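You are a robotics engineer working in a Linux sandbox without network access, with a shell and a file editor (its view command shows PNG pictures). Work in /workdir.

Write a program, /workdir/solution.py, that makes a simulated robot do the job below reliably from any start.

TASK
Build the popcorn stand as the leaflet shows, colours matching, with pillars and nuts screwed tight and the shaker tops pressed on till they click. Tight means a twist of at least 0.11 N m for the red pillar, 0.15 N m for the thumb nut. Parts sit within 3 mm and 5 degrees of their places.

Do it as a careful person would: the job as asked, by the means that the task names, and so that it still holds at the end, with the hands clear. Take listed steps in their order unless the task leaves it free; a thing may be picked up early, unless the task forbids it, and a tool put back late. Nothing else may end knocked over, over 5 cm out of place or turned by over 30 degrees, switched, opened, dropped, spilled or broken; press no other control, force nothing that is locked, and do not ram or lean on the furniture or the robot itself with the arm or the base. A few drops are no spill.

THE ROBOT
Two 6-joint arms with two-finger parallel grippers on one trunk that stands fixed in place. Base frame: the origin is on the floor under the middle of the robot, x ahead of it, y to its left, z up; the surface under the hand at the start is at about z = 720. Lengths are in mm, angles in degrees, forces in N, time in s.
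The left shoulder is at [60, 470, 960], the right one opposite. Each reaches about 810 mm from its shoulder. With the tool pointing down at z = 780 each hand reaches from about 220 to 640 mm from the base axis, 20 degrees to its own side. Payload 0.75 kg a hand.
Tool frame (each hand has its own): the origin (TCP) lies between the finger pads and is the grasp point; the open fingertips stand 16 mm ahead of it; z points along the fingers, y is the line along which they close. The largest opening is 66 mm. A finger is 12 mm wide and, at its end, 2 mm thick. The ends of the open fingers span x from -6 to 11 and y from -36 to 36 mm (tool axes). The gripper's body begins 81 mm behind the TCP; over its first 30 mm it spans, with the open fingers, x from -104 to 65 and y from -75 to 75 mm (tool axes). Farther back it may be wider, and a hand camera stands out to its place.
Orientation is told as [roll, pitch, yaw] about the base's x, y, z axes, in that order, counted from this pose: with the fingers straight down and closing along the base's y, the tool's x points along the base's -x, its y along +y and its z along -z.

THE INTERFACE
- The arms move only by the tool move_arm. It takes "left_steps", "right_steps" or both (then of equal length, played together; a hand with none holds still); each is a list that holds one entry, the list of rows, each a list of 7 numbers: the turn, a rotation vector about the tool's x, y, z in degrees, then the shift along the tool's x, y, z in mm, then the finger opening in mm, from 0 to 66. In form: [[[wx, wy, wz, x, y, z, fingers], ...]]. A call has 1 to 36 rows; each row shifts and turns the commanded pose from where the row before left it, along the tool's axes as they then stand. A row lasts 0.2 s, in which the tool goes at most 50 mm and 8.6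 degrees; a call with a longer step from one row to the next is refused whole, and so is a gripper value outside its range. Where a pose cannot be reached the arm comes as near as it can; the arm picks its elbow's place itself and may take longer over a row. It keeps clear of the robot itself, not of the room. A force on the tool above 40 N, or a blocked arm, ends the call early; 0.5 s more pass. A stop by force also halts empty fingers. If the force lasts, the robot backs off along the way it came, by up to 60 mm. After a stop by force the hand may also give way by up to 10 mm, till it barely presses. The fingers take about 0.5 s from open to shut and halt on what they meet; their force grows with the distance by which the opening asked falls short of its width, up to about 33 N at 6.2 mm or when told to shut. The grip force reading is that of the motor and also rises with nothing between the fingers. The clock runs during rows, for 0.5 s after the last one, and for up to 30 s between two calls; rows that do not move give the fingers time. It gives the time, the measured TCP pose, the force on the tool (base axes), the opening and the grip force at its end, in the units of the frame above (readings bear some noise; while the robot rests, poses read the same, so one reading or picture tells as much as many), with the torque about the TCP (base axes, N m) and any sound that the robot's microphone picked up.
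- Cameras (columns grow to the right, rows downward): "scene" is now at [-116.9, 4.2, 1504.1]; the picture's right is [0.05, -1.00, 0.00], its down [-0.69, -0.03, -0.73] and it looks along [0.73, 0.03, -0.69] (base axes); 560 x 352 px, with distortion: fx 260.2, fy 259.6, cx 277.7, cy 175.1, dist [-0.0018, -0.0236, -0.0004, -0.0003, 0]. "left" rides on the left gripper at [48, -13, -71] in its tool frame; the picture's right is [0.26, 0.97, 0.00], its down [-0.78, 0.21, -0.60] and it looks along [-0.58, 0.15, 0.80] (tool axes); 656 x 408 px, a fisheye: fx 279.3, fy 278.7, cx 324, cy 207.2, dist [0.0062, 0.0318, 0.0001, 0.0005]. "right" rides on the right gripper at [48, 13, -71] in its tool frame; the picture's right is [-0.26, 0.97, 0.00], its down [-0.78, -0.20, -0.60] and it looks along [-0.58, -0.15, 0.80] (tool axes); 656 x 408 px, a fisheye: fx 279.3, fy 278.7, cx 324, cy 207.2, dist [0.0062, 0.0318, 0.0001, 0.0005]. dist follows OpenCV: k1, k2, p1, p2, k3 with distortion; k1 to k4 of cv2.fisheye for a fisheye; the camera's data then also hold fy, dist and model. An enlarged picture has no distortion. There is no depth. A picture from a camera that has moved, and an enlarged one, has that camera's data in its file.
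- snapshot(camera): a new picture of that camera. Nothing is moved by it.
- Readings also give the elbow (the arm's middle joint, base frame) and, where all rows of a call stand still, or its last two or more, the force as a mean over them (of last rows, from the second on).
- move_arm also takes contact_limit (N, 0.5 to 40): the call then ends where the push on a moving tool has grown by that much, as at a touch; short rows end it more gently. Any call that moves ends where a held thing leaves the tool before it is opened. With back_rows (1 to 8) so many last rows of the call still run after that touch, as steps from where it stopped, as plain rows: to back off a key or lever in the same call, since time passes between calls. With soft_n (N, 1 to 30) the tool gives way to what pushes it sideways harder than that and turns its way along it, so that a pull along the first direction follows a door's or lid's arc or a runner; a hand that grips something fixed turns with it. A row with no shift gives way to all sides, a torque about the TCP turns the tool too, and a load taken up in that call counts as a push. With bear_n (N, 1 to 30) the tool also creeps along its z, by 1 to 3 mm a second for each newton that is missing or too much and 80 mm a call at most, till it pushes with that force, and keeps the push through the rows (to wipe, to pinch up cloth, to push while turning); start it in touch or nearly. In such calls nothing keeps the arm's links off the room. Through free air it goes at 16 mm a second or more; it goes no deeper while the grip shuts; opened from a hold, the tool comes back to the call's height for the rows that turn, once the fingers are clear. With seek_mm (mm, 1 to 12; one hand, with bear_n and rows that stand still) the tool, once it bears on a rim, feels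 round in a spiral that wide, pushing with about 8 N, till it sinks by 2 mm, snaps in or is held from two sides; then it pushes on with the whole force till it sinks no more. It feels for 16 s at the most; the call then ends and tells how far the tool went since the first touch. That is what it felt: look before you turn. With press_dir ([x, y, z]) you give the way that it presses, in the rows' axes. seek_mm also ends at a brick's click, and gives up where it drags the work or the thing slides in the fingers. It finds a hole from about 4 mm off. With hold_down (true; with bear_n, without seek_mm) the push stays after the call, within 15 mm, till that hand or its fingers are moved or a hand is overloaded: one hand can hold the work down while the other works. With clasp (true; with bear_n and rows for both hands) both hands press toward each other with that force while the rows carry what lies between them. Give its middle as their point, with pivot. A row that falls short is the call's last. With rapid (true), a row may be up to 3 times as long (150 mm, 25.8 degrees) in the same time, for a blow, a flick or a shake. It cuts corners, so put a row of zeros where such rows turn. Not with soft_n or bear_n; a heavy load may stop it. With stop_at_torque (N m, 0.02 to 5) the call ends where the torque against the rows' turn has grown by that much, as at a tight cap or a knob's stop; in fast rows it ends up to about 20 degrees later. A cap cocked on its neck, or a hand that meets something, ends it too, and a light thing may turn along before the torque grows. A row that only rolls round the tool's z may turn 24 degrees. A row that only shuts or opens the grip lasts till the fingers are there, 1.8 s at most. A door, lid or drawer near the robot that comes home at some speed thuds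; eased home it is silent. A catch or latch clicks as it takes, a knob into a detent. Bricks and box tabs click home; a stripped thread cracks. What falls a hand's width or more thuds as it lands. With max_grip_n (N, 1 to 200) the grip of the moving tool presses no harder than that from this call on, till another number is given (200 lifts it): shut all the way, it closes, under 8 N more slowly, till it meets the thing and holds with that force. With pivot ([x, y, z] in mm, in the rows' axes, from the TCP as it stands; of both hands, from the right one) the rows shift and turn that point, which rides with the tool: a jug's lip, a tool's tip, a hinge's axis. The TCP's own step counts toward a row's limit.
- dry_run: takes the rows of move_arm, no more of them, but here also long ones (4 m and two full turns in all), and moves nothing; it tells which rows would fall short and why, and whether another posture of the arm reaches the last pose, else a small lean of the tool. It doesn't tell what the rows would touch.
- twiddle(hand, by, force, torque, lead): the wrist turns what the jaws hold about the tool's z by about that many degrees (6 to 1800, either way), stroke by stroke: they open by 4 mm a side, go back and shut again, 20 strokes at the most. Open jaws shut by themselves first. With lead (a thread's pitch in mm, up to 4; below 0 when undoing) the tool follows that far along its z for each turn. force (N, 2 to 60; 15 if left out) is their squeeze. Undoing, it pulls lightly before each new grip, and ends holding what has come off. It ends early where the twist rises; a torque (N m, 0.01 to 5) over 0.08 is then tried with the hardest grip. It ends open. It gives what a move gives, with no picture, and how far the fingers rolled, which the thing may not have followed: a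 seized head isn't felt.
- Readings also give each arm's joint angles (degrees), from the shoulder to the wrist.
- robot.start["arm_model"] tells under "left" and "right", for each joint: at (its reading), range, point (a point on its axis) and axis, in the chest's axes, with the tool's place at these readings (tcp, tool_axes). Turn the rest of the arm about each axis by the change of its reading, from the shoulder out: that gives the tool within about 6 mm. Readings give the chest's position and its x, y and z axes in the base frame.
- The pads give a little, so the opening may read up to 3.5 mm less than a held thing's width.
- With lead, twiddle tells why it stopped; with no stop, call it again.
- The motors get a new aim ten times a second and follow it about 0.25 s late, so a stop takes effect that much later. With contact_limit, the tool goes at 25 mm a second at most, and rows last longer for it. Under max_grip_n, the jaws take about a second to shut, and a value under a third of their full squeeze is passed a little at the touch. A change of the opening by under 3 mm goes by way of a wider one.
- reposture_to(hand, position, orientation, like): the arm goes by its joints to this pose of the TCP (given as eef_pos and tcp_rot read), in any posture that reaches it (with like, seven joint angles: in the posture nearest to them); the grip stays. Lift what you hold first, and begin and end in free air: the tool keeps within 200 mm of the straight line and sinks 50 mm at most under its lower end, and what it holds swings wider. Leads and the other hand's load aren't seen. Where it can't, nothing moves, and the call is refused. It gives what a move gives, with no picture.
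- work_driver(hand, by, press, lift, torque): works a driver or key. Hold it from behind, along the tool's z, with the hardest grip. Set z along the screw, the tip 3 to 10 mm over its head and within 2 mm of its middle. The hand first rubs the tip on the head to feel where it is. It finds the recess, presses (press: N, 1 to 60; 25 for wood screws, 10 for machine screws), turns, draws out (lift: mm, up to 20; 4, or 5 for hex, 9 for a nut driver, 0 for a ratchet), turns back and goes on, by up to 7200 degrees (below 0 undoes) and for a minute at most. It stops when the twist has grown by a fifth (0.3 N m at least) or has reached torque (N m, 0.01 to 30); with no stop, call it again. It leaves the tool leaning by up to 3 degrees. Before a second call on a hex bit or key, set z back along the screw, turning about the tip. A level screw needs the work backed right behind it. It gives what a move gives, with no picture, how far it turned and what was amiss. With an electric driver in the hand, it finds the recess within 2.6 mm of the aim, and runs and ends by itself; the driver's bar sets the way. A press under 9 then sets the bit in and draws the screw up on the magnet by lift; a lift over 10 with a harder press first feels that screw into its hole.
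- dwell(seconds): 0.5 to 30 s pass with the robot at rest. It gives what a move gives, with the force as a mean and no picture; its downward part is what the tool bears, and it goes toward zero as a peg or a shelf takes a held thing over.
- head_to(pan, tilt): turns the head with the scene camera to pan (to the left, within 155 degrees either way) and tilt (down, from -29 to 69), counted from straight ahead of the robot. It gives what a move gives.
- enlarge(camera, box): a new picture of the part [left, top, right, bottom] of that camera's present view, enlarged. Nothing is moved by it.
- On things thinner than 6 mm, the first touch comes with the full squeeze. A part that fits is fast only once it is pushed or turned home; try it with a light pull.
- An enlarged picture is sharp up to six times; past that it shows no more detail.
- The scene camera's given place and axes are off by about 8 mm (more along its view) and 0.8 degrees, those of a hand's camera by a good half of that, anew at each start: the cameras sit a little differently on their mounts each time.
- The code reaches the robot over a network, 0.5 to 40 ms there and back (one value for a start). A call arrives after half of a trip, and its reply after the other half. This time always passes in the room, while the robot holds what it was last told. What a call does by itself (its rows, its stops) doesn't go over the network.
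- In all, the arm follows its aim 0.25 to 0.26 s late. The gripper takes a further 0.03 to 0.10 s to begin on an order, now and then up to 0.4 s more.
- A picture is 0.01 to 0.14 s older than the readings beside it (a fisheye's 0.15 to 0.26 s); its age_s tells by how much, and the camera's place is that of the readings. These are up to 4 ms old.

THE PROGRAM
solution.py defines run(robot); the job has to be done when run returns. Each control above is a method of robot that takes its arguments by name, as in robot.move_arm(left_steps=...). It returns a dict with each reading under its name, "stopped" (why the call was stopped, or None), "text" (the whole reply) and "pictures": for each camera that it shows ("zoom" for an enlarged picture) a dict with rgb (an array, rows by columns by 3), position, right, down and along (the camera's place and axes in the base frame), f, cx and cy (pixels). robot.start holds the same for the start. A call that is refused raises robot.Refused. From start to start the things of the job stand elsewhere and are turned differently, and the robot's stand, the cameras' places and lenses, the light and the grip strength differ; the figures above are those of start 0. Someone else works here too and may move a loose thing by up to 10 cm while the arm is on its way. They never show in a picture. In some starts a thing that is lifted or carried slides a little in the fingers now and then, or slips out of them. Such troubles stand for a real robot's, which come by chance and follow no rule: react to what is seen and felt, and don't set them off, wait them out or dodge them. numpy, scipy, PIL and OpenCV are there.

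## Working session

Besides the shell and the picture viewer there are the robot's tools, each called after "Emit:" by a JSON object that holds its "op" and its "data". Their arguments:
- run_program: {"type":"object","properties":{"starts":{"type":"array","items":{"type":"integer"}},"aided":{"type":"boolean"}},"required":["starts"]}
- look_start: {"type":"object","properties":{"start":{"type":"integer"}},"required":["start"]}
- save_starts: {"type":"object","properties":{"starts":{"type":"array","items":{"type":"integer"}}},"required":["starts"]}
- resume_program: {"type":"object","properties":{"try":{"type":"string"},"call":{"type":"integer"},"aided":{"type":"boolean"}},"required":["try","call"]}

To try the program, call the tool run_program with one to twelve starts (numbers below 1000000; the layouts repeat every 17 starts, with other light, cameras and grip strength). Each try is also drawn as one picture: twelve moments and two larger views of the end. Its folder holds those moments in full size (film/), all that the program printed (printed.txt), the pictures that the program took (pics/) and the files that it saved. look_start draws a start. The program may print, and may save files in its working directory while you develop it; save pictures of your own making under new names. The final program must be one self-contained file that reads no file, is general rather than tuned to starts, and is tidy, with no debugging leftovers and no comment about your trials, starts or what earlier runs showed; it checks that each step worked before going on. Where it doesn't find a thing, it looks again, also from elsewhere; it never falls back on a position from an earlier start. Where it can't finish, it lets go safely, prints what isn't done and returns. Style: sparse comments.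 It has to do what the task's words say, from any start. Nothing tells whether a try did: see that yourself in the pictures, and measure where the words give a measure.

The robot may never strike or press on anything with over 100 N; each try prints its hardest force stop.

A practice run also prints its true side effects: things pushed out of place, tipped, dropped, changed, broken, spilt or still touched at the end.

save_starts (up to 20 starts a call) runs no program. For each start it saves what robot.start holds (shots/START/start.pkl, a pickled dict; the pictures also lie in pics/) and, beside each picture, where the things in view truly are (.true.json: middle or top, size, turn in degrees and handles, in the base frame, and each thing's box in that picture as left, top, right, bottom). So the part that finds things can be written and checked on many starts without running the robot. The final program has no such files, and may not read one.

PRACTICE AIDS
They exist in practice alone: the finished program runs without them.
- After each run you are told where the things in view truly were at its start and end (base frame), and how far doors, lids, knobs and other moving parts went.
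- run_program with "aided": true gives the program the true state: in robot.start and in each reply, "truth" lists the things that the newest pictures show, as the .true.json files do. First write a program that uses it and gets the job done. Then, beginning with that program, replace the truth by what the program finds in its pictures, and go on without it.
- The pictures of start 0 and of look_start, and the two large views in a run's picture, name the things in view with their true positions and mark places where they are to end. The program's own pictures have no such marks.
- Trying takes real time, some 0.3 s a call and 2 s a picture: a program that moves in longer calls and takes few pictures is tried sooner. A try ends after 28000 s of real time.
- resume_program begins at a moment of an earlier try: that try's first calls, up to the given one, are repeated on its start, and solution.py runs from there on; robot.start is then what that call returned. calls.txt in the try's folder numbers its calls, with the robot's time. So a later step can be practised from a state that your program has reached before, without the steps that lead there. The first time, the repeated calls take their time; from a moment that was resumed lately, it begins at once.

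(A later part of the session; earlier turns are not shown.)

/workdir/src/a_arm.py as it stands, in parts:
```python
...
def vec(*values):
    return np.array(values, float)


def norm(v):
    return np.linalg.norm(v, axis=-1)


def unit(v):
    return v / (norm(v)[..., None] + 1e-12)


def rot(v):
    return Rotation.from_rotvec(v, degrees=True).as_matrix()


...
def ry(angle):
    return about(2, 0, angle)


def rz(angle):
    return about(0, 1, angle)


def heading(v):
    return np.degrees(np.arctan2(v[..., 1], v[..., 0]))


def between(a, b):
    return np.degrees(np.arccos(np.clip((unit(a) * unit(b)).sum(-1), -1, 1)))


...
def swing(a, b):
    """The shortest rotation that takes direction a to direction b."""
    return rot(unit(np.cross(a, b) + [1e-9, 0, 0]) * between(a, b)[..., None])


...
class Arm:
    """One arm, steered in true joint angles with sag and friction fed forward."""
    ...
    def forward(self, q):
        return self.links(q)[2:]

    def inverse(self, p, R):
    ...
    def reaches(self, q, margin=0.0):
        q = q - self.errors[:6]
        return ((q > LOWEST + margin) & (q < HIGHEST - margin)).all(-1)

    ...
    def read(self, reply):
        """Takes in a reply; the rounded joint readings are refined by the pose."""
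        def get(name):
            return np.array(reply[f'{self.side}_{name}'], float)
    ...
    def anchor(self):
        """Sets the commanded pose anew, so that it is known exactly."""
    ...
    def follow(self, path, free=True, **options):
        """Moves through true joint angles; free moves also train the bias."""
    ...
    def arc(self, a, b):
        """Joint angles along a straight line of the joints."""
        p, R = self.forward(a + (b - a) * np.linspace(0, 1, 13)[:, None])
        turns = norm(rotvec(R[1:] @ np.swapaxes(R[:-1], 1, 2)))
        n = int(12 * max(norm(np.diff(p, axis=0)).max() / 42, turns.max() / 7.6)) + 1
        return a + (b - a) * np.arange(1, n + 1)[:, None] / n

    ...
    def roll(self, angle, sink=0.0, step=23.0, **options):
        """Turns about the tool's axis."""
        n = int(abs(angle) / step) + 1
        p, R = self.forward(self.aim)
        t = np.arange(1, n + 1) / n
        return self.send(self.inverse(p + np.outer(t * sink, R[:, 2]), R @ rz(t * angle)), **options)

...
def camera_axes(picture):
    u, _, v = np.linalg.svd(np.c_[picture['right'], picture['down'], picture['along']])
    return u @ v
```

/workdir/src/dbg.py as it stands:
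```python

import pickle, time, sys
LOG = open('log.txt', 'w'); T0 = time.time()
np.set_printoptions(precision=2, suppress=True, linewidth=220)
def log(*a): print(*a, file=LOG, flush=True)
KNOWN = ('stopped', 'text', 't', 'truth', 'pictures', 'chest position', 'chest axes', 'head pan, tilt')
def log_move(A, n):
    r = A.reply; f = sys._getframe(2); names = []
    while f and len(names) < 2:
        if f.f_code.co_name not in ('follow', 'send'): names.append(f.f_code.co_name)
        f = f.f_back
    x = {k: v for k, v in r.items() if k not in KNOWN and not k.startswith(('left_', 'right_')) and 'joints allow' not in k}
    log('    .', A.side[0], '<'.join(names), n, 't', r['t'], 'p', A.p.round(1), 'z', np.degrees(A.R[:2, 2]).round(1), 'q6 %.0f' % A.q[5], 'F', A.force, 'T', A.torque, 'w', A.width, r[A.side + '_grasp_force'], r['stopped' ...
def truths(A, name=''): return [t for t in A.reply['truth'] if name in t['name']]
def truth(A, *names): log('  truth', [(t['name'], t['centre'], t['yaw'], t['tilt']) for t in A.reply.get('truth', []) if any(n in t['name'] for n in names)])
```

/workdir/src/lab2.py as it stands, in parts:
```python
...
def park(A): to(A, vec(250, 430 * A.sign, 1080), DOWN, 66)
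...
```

View /workdir/v/a.png

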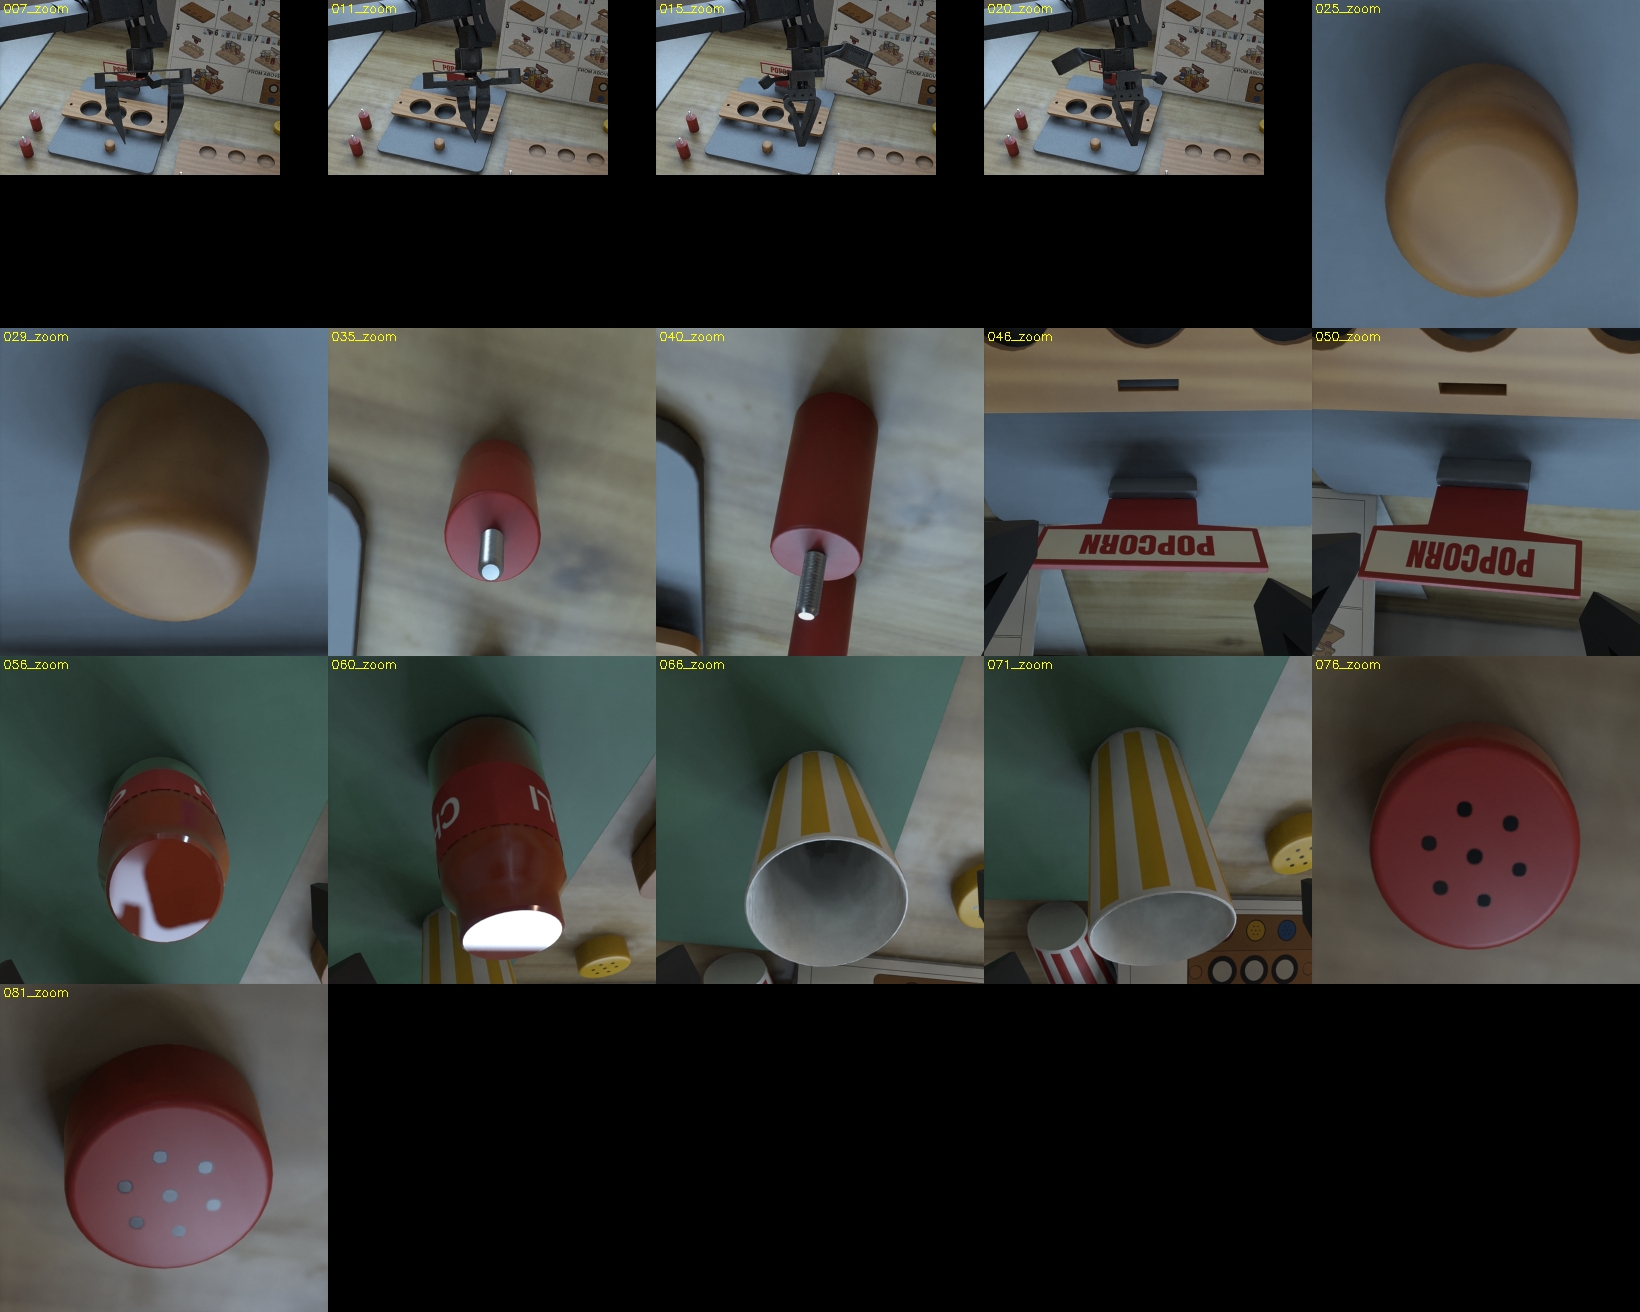

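```bash
cd /workdir && cat > src/b_shapes.py <<'E'


# ------------------------------------------------------------------ shapes

def circle(x, y, r, n=32):
    a = np.arange(n) * 2 * np.pi / n
    return np.c_[x + r * np.cos(a), y + r * np.sin(a)]


def oblong(x0, y0, x1, y1, r=0.0):
    corners = [(x1 - r, y1 - r), (x0 + r, y1 - r), (x0 + r, y0 + r), (x1 - r, y0 + r)]
    return np.vstack([np.roll(circle(*corner, r, 16), -4 * i, 0)[:5 if r else 1]
                      for i, corner in enumerate(corners)])


def mirrored(half):
    return np.vstack([half, np.array(half, float)[::-1] * [-1, 1]])


def raised(points, z):
    return np.c_[points, np.full(len(points), float(z))]


def grid(*axes):
    return np.stack(np.meshgrid(*axes, indexing='ij'), -1).reshape(-1, len(axes)).astype(float)


def trace(loops, step):
    """Points and directions along closed polygons."""
    points, ways = [], []
    for loop in loops:
        for a, b in zip(loop, np.roll(loop, -1, 0)):
            n = int(norm(b - a) / step) + 1
            points += [a + (b - a) * (i + 0.5) / n for i in range(n)]
            ways += [unit(b - a)] * n
    return np.array(points), np.array(ways)


def both(a, b):
    """The signed distance to the common part of two shapes at right angles."""
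    return np.minimum(np.maximum(a, b), 0) + np.hypot(np.maximum(a, 0), np.maximum(b, 0))


class Figure:
    """The signed distance to a plane figure whose first loop is the outer one."""

    def __init__(self, loops, grain):
        self.low, self.high, self.grain = loops[0].min(0) - 30, loops[0].max(0) + 30, grain
        inside = np.zeros(np.int32((self.high - self.low) / grain + 2)[::-1], np.uint8)
        cv2.fillPoly(inside, [np.int32((loop - self.low) / grain + 0.5) for loop in loops], 1)
        self.field = grain * (cv2.distanceTransform(1 - inside, cv2.DIST_L2, 0)
                              - cv2.distanceTransform(inside, cv2.DIST_L2, 0) + inside)

    def distance(self, u, v):
        a, b = np.clip(u, self.low[0], self.high[0]), np.clip(v, self.low[1], self.high[1])
        column = np.int32((a - self.low[0]) / self.grain + 0.5)
        row = np.int32((b - self.low[1]) / self.grain + 0.5)
        return self.field[row, column] + np.hypot(u - a, v - b)


class Plate:
    """A flat part between two heights, with holes and printed marks."""

    def __init__(self, rim, bottom, top, holes=(), marks=(), floor=None, step=4.0):
        self.bottom, self.top, self.floor = bottom, top, floor
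        self.whole, self.holed = Figure([rim], 0.5), Figure([rim, *holes], 0.5)
        self.points, self.ways = trace([rim, *holes, *marks], step)
        self.cloud = np.vstack([raised(trace([rim], 14)[0], z) for z in (bottom, top)])
        self.middle = (self.cloud.min(0) + self.cloud.max(0)) / 2
        self.size = norm(self.cloud - self.middle).max()

    def distance(self, P):
        x, y, z = np.moveaxis(P, -1, 0)
        d = both(self.holed.distance(x, y), np.maximum(z - self.top, self.bottom - z))
        if self.floor is None:
            return d
        return np.minimum(d, both(self.whole.distance(x, y),
                                  np.maximum(z - self.floor, self.bottom - z)))

    def outline(self, eye):
        return raised(self.points, self.top if eye[2] > 0 else self.bottom), raised(self.ways, 0)


class Round:
    """A body of revolution.

    The profile lists (radius, height); rings are its visible circles as (radius,
    height, rounding); sides are the profile's segments that show as straight
    edges; paint is where it bears its colour.
    """

    def __init__(self, profile, rings, sides, paint):
        self.profile, self.rings, self.sides = np.array(profile, float), rings, sides
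        self.section = Figure([mirrored(profile)], 0.25)
        self.radius, self.top = self.profile.max(0)
        self.cloud = np.vstack([raised(circle(0, 0, r, 12), z) for r, z in profile])
        self.paint = np.vstack([raised(circle(0, 0, r, 19), z) for r, z in paint])
        self.middle = Z * self.top / 2
        self.size = norm(self.cloud - self.middle).max()

    def distance(self, P):
        return self.section.distance(np.hypot(P[..., 0], P[..., 1]), P[..., 2])

    def outline(self, eye):
        points, ways = [], []
        for r, z, rounding in self.rings:
            out = raised(circle(0, 0, 1, int(min(12 + 2 * r, 48))), 0)
            core = out * (r - rounding) + Z * (z - rounding)
            sight = eye - core
            slope = np.arctan2(-(sight * out).sum(1), sight[:, 2])[:, None]
            keep = (slope[:, 0] > 0) & (slope[:, 0] < np.pi / 2) | (rounding < 2)
            slope = np.where(slope > 0, np.minimum(slope, np.pi / 2), np.minimum(-slope, 0.8))
            points.append((core + rounding * (out * np.cos(slope) + Z * np.sin(slope)))[keep])
            ways.append(np.cross(Z, out)[keep])
        for i in self.sides:
            (r0, z0), (r1, z1) = self.profile[i:i + 2]
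            c = (r0 + (r1 - r0) * (eye[2] - z0) / (z1 - z0)) / (norm(eye[:2]) + 1e-9)
            for sign in (-1, 1) if abs(c) < 1 else ():
                out = rz(heading(eye) + sign * np.degrees(np.arccos(c)))[:, 0]
                a, b = out * r0 + Z * z0, out * r1 + Z * z1
                n = int(norm(np.cross(b - a, unit(eye - a))) * 6 / self.radius) + 1
                points.append(a + np.outer(np.arange(n) + 0.5, b - a) / n)
                ways.append(np.tile(unit(b - a), (n, 1)))
        points, ways = np.vstack(points), np.vstack(ways)
        seen = self.shows(points, eye)
        return points[seen], ways[seen]

    def shows(self, points, eye):
        steps = np.arange(1.5, 2 * self.size, 1.5)[:, None, None]
        return self.distance(points + steps * unit(eye - points)).min(0) > -0.3


POCKETS = {'blue': -66.0, 'yellow': 0.0, 'red': 66.0}
POCKET_Y, STUD_X, STUD_Y, SLOT_Y = -53.0, 119.0, 20.0, 42.0

BASE = Plate(oblong(-135, -82.5, 135, 82.5, 12), 0, 20, floor=12,
             holes=[circle(x, POCKET_Y, 20) for x in POCKETS.values()])
RACK = Plate(oblong(-133, -38, 133, 54, 12), 0, 8,
             holes=[*(circle(x, 0, 27.35) for x in POCKETS.values()),
                    circle(-STUD_X, 0, 3.9, 12), circle(STUD_X, 0, 3.9, 12),
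                    oblong(-15.65, SLOT_Y - 2.5, 15.65, SLOT_Y + 2.5)])
SIGN = Plate(mirrored([(13, 0), (15, 2), (15, 21), (30, 21), (30, 52), (65, 56), (65, 92)]),
             -2, 2, marks=[oblong(-61, 59, 61, 88)], step=3)
BOARD = Plate(oblong(-140, -130, 140, 130, 12), 0, 9)
PILLAR = Round([(12.5, 0), (12.5, 44.5), (3, 44.5), (3, 62.5)],
               rings=[(12.5, 0, 0), (12.5, 44.5, 0.5)], sides=[0, 2],
               paint=[(12.5, 8), (12.5, 22), (12.5, 36)])
NUT = Round([(12.5, 0), (12.5, 16), (11.3, 18.8), (8.5, 20)],
            rings=[(12.5, 0, 0), (12.5, 20, 4)], sides=[0],
            paint=[(12.5, 7), (12.5, 14)])
TUB = Round([(21, 0), (29, 85), (27, 85), (19, 3)],
            rings=[(21, 0, 0), (29, 85, 0)], sides=[0],
            paint=[(22.5, 15), (25, 42), (27.5, 70)])
SHAKER = Round([(19, 0), (19, 50), (16, 55), (16, 66)],
               rings=[(19, 0, 0), (19, 17, 0), (19, 41, 0), (16, 66, 0)], sides=[0, 2],
               paint=[(19, 20), (19, 38)])
TOP = Round([(19, 0), (19, 15), (18, 16)],
            rings=[(19, 0, 0), (19, 16, 1.2)], sides=[0],
            paint=[(19, 8), (14, 16), (5, 16)])


class Thing:
    """A shape at a place."""

    def __init__(self, name, shape, p=np.zeros(3), R=np.eye(3), colour=None):
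        self.name, self.shape, self.p, self.R, self.colour = name, shape, p, R, colour

    def at(self, p, R=None):
        return Thing(self.name, self.shape, p, self.R if R is None else R, self.colour)

    def place(self, local):
        return local @ self.R.T + self.p

    def local(self, P):
        return (P - self.p) @ self.R

    @property
    def middle(self):
        return self.place(self.shape.middle)

    @property
    def cloud(self):
        return self.place(self.shape.cloud)

    @property
    def tilt(self):
        return between(self.R[:, 2], Z)

    def distance(self, P):
        return self.shape.distance(self.local(P))

    def outline(self, eye, others=()):
        """The edges seen from `eye`, as points and directions."""
        points, ways = self.shape.outline(self.local(eye))
        points, ways = self.place(points), ways @ self.R.T
        for other in others:
            rays = unit(eye - points)
            along = ((other.middle - points) * rays).sum(1)
            near = norm(other.middle - points - along[:, None] * rays) < other.shape.size
            if near.any():
                steps = np.arange(-other.shape.size, other.shape.size, 2.5)[:, None]
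                steps = np.clip(along[near] + steps, 2, norm(eye - points[near]))
                near[near] = other.distance(points[near] + steps[..., None] * rays[near]).min(0) < 0.8
                points, ways = points[~near], ways[~near]
        return points, ways


def finger(z, opening, side):
    """The corners of a finger's cross-section at height z of the tool's frame."""
    half = np.interp(z, [-75, -45, 16], [22, 29, 6])
    middle = np.interp(z, [-45, 16], [0, PAD_X])
    thick = min(2 + 0.38 * (16 - z), 25)
    return grid([middle - half, middle + half], side * (opening / 2 + vec(0, thick)), [z])


PAD_X = 2.3
E
cat > src/c_vision.py <<'E'


# ------------------------------------------------------------------ vision

def sample(image, uv):
    flat = np.float32(uv).reshape(-1, 2)
    padded = np.resize(flat, (len(flat) // 512 + 1, 512, 2))
    values = cv2.remap(image, padded, None, cv2.INTER_LINEAR).reshape(-1, *image.shape[2:])
    return values[:len(flat)].reshape(*uv.shape[:-1], *image.shape[2:])


def blur(image, sigma):
    return cv2.GaussianBlur(image, (0, 0), sigma)


def ramp(value, low, high):
    return np.clip((value - low) / (high - low), 0, 1)


class View:
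    """A picture with its camera; channels are log brightness and two colour ratios."""

    def __init__(self, picture, eye, R, hidden=None):
        self.eye, self.R, self.rgb = eye, R, picture['rgb']
        self.focus = vec(picture['f'], picture.get('fy', picture['f']))
        self.centre = vec(picture['cx'], picture['cy'])
        self.fisheye = picture['dist'] if picture.get('model') == 'fisheye' else None
        r, g, b = cv2.split(np.log(blur(np.float32(self.rgb), 0.7) + 8))
        self.image = cv2.merge([(r + g + b) / 3, 2.5 * (r - g), 1.5 * (b - g)])
        self.mask = np.ones_like(r) if hidden is None else np.float32(~hidden)
        self.mask[[0, -1]] = self.mask[:, [0, -1]] = 0
        self.mask = cv2.erode(self.mask, np.ones((5, 5)))
        gx, gy = (cv2.Sobel(blur(self.image, 0.8), -1, *d) / 8 for d in ((1, 0), (0, 1)))
        flow = cv2.merge([(gx * gx - gy * gy).sum(2), 2 * (gx * gy).sum(2)])
        self.faint = 0.008 + 1.5 * np.sqrt(np.median(norm(flow)[self.mask > 0]))
        self.flow = np.float32(flow / (norm(flow)[..., None] + self.faint ** 2))

    def project(self, P, eye=None, R=None):
        d = (P - (self.eye if eye is None else eye)) @ (self.R if R is None else R)
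        if self.fisheye is None:
            return d[..., :2] / np.maximum(d[..., 2:], 1) * self.focus + self.centre
        r = np.hypot(d[..., :1], d[..., 1:2]) + 1e-9
        a = np.arctan2(r, d[..., 2:])
        bent = a * np.polyval([*self.fisheye[::-1], 1], np.minimum(a * a, 2))
        return d[..., :2] * (bent / r) * self.focus + self.centre

    def normals(self, points, ways):
        uv = self.project(points)
        along = unit(self.project(points + 0.1 * ways) - uv)
        return uv, along[..., ::-1] * [1, -1]

    def cover(self, points):
        """Leaves the convex hull of these points out of all fits."""
        hull = cv2.convexHull(np.int32(self.project(points)))
        cv2.fillConvexPoly(self.mask, hull, 0)
        cv2.polylines(self.mask, [hull], True, 0, 9)

    def field(self, sigma):
        return blur(self.flow * self.mask[..., None], sigma)

    def agreement(self, field, points, ways, moved):
        """How well edges run along an outline, for each moved copy of its points."""
        n = self.normals(points, ways)[1]
        doubled = np.float32(np.c_[n[:, 0] ** 2 - n[:, 1] ** 2, 2 * n[:, 0] * n[:, 1]])
        return sample(field, self.project(moved)).reshape(len(moved), -1) @ doubled.ravel()

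    def match(self, points, ways, reach):
        """Finds an edge across each outline point: points, pixels, normals, weights."""
        shown = sample(self.mask, self.project(points)) > 0.99
        points = points[shown]
        uv, n = self.normals(points, ways[shown])
        steps = np.arange(-reach - 1, reach + 1.01, 0.5)
        across = uv[:, None] + n[:, None] * steps[:, None]
        along = n[:, None, ::-1] * [1.5, -1.5]
        strip = sum(sample(self.image, across + k * along) for k in (-1, 0, 1)) / 3
        G = norm(strip[:, 2:] - strip[:, :-2])
        a, b, c, steps = G[:, :-2], G[:, 1:-1], G[:, 2:], steps[2:-2]
        doubled = np.c_[n[:, 0] ** 2 - n[:, 1] ** 2, 2 * n[:, 0] * n[:, 1]]
        aligned = (unit(sample(self.flow, across[:, 2:-2])) * doubled[:, None]).sum(2)
        strength = b * b / (b * b + self.faint ** 2) * ramp(aligned, 0.2, 0.8)
        strength *= (b >= a) & (b > c) & (sample(self.mask, across[:, 2:-2]) > 0.99)
        liked = strength * b ** 0.3 * np.exp(-0.5 * (steps / reach) ** 2)
        best = np.arange(len(points)), liked.argmax(1)
        bend = np.minimum(a[best] - 2 * b[best] + c[best], -1e-9)
        offset = steps[best[1]] + 0.25 * np.clip((a[best] - c[best]) / bend, -1, 1)
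        return points, uv + n * offset[:, None], n, strength[best]

    def colours(self):
        """How much each pixel looks red, yellow, blue or like varnished wood."""
        red, blue = self.image[..., 1] / 2.5, self.image[..., 2] / 1.5
        return {'red': ramp(red, 0.35, 0.6) * ramp(red + blue, 0.05, 0.3),
                'yellow': ramp(-blue - 0.5 * red, 0.42, 0.65) * ramp(-red, -0.6, -0.45),
                'blue': ramp(blue - red, 0.4, 0.65) * ramp(blue, 0.1, 0.25),
                'wood': ramp(red, 0.15, 0.3) * ramp(-blue - red, -0.2, -0.05)}


def overhead(views, height):
    """Joins pictures taken from one place into a view straight down, a pixel a mm."""
    (x0, y0), (x1, y1) = AREA[0] - 30, AREA[1] + [130, 60]
    eye = views[0].eye
    P = grid(np.arange(x1, x0, -1), np.arange(y1, y0, -1), [height]).reshape(int(x1 - x0), -1, 3)
    rgb, best = np.zeros(P.shape, np.uint8), np.zeros(P.shape[:2])
    for view in views:
        uv = view.project(P)
        inside = np.minimum(uv, vec(*view.mask.shape[::-1]) - 1 - uv).min(2)
        better = inside > best
        rgb[better], best[better] = sample(view.rgb, uv[better]), inside[better]
    picture = {'rgb': rgb, 'f': eye[2] - height, 'cx': y1 - eye[1], 'cy': x1 - eye[0]}
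    return View(picture, eye, np.c_[-Y, -X, -Z], hidden=best <= 0)


def adjust(misses, weights, x, spread, scale):
    """Robust least squares for parameters that are 0 within `spread` beforehand."""
    for _ in range(2):
        r = misses(x)
        J = np.array([misses(x + step) - r for step in 1e-3 * np.eye(len(x))]).T / 1e-3
        change = np.zeros(len(x))
        for _ in range(5):
            w = weights / (1 + ((r + J @ change) / scale) ** 2)
            change = -np.linalg.solve(J.T @ (w[:, None] * J) + np.diag(spread ** -2.0),
                                      J.T @ (w * r) + x / spread ** 2)
        x = x + change
    return x


def off_edge(view, found, P=None, eye=None, R=None):
    points, pixels, normals, _ = found
    return ((view.project(points if P is None else P, eye, R) - pixels) * normals).sum(1)


def likeness(thing, views, others=()):
    """The share of a thing's visible outline that lies on edges in the pictures."""
    good = count = 0
    for view in views:
        found = view.match(*thing.outline(view.eye, others), 2)
        slack = max(0.8, 0.5 * view.focus[0] / norm(thing.middle - view.eye))
        good += (found[3] * ramp(-abs(off_edge(view, found)) / slack, -1.5, -0.75)).sum()
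        count += len(found[0])
    return good / max(count, 25)


def fit(thing, views, spread, others=(), frame=np.eye(3), pivot=None, tries=400):
    """Fits a thing's outline to pictures.

    `spread` tells how far it may shift along and turn about the axes of `frame`.
    Gives the fitted thing and its likeness.
    """
    spread = np.maximum(vec(*spread), 1e-3)
    pivot = thing.middle if pivot is None else pivot

    def turned(x):
        return rot(x[..., 3:] @ frame.T)

    def moved(P, x):
        shift = pivot + x[..., :3] @ frame.T
        return (P - pivot) @ np.swapaxes(turned(x), -1, -2) + shift[..., None, :]

    def posed(x):
        return thing.at(moved(thing.p[None], x)[0], turned(x) @ thing.R)

    x = np.zeros(6)
    outlines = [thing.outline(view.eye, others) for view in views]
    if tries:
        outlines = [(P[::len(P) // 100 + 1], T[::len(P) // 100 + 1]) for P, T in outlines]
        random, scatter = np.random.default_rng(0), np.diag(spread ** 2)
        for sigma, rounds in ((3, (4, 2, 1)), (1.5, (1, 1, 1, 1))):
            fields = [view.field(sigma) for view in views]
            for more in rounds:
                xs = x + random.standard_normal((more * tries, 6)) @ np.linalg.cholesky(scatter).T
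                score = sum(view.agreement(field, P, T, moved(P, xs))
                            for view, field, (P, T) in zip(views, fields, outlines))
                best = xs[np.argsort(0.05 * norm(xs / spread) ** 2 - score)[:20]]
                x, scatter = best[0], (best - best[0]).T @ (best - best[0]) / 20
    for reach in (4, 3, 2, 1.5):
        now = posed(x)
        found = [view.match(*now.outline(view.eye, others), reach) for view in views]
        before = [thing.place(now.local(f[0])) for f in found]

        def misses(x):
            return np.concatenate([off_edge(view, f, moved(P, x))
                                   for view, f, P in zip(views, found, before)])
        x = adjust(misses, np.concatenate([f[3] for f in found]), x, spread, reach / 4)
    return posed(x), likeness(posed(x), views, others)


TABLE = 720.0
AREA = np.array([[250.0, -640.0], [830.0, 560.0]])
E
cat > /tmp/exp.py <<'E'

GAZE = ry(-20) @ Z
def viewpoints(arm, target, count):
    random = np.random.default_rng(1); n = 6000
    way = unit(random.normal([0, 0, 1], [.6, .6, 0], (n, 3)))
    R = swing(GAZE, -way) @ rot(GAZE * random.uniform(-180, 180, (n, 1))) @ rot(random.normal(0, [12, 4, 0], (n, 3)))
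    p = target + way * random.uniform(210, 360, (n, 1)) - R @ vec(48, 0, -71)
    q = arm.inverse(p, R)
    pts = p[:, None] + np.array([[0,40,16],[0,-40,16],[-118,0,-98],[-118,0,-140],[0,76,-73],[0,-76,-73],[67,0,-70]]) @ np.swapaxes(R, 1, 2)
    ok = arm.reaches(q, 8) & (pts[..., 2].min(1) > 865) & (pts[..., 0].max(1) < 630) & (pts[..., 0].min(1) > 150) & (between(R[..., 2], -Z) < 55)
    q = q[ok]; log('cands', len(q))
    scaled = q / [12, 15, 25, 25, 25, 70]
    chosen = [norm(scaled - scaled.mean(0)).argmin()]
    while len(chosen) < count:
        chosen.append(norm(scaled[:, None] - scaled[chosen]).min(1).argmax())
    return sorted(q[chosen], key=lambda q: q[5])
def run(robot):
    L, R = Arm(robot, 'left'), Arm(robot, 'right')
    for A in (L, R): A.anchor(); park(A)
    robot.head_to(pan=0, tilt=45)
    r = robot.snapshot(camera='scene'); c = r['pictures']['scene']; D = dict(start=robot.start, scene=c, truth=r['truth'], zooms=[], cal=[])
    v = View(c, vec(*c['position']), camera_axes(c))
    uv = v.project(grid(*AREA.T, [TABLE, TABLE + 90])); lo, hi = uv.min(0), uv.max(0); log(lo, hi)
    for row, (u0, u1, n) in zip((lo[1], hi[1] - 80), ((lo[0] + 30, hi[0] - 20, 3), (lo[0] + 25, hi[0] - 20, 3))):
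        for u in np.linspace(u0, u1 - 128, n):
            D['zooms'].append(robot.enlarge(camera='scene', box=[int(u), int(row), int(u) + 128, int(row) + 80])['pictures']['zoom'])
    B = vec(*[t for t in D['truth'] if 'base' in t['name']][0]['centre'])
    for A in (L, R):
        for q in viewpoints(A, B, 9):
            path = A.arc(A.q, q); log('lowest', A.forward(path)[0][:, 2].min())
            A.follow(np.vstack([path, q, q]))
            r = robot.snapshot(camera=A.side); A.read(r)
            D['cal'].append((A.side, A.raw.copy(), r['pictures'][A.side], r['truth']))
        park(A)
    pickle.dump(D, open('d.pkl', 'wb'))
E
cat src/a_arm.py src/b_shapes.py src/c_vision.py src/dbg.py src/lab2.py /tmp/exp.py > solution.py
cat > /tmp/t.py <<'E'
import os,pickle,types; os.chdir('/tmp')
exec(open('/workdir/solution.py').read()); LOG=sys.stdout
st=pickle.load(open('/workdir/shots/0/start.pkl','rb'))
for side in('left','right'):
  A=Arm(types.SimpleNamespace(start=st),side)
  for B in (vec(540,0,740),vec(340,-120,740),vec(580,-90,740)):
    Q=viewpoints(A,B,9); print(np.array(Q).round().T if B[1]==0 else ''); print([round(A.forward(A.arc(a,b))[0][:,2].min()) for a,b in zip(Q,Q[1:])],[round(A.forward(A.arc(a,b))[0][:,0].max()) for a,b in zip(Q,Q[1:])])
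c=pickle.load(open('/workdir/runs/005_start1/survey.pkl','rb'))[0]
v = View(c, vec(*c['position']), camera_axes(c));print(v.project(grid(*AREA.T, [TABLE, TABLE + 90])))
E
python /tmp/t.py
```

```text
cands 634
[[ -24.  -64.  -29.  -48.  -73.  -21.  -71.  -41.  -24.]
 [  50.   22.    9.   39.   58.   52.   24.   14.   30.]
 [  43.   98.  121.   68.   32.   41.  101.  106.   87.]
 [ -43.   63.  -85.   -7.   54.  -25.   70.   11.  -54.]
 [  80.   26.   22.   53.   97.   92.   45.   19.   26.]
 [-162. -141.  -99.   -6.   26.  105.  109.  109.  122.]]
[894, 886, 886, 879, 880, 875, 903, 920] [547, 436, 446, 440, 551, 544, 462, 580]
cands 530

[901, 918, 880, 903, 940, 936, 911, 937] [431, 428, 385, 301, 440, 420, 345, 285]
cands 257

[918, 919, 933, 872, 896, 899, 902, 905] [480, 476, 516, 510, 492, 505, 555, 543]
cands 628
[[  32.   33.   66.   70.   49.   28.   60.   28.   69.]
 [  58.   12.   20.   60.   31.   21.   13.   52.   57.]
 [  30.  104.  101.   29.   72.  108.  123.   45.   30.]
 [  23.   31.  -72.  -52.   -5.   81.  -89.   47.  -39.]
 [  75.   25.   33.   90.   64.   25.   21.   70.   80.]
 [-163. -155. -143. -120.   -3.   85.  123.  158.  159.]]
[922, 921, 940, 918, 908, 848, 858, 879] [558, 461, 433, 435, 490, 474, 546, 531]
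cands 1495

[901, 891, 880, 916, 895, 901, 892, 935] [313, 485, 521, 432, 364, 342, 328, 274]
cands 663

[877, 916, 886, 890, 896, 891, 896, 926] [551, 469, 551, 539, 489, 387, 570, 563]
[[487.15 270.66]
 [504.96 256.25]
 [ 95.15 270.06]
 [ 79.66 255.63]
 [417.09 149.66]
 [424.75 133.7 ]
 [156.51 149.39]
 [149.87 133.44]]
```

```bash
cd /workdir && python - <<'E'
s=open('/tmp/exp.py').read()
a=s.index("    uv = v.project(grid(*AREA.T"); b=s.index("    B = vec(")
s=s[:a]+'''    uv = v.project(grid(*np.linspace(*AREA, 20).T, [TABLE, TABLE + 90]))
    def spans(v, size): return np.int32(np.linspace(v.min(), v.max() - size, int(np.ptp(v) / (size - 4)) + 1)).tolist()
    for row in spans(uv[:, 1], 75):
        for u in spans(uv[abs(uv[:, 1] - row - 37) < 38, 0], 120):
            D['zooms'].append(robot.enlarge(camera='scene', box=[u, row, u + 120, row + 75])['pictures']['zoom'])
'''+s[b:]
s=s.replace("> 865","> 880")
open('/tmp/exp.py','w').write(s)
E
cat src/a_arm.py src/b_shapes.py src/c_vision.py src/dbg.py src/lab2.py /tmp/exp.py > solution.py
```

```text
(no output)
```

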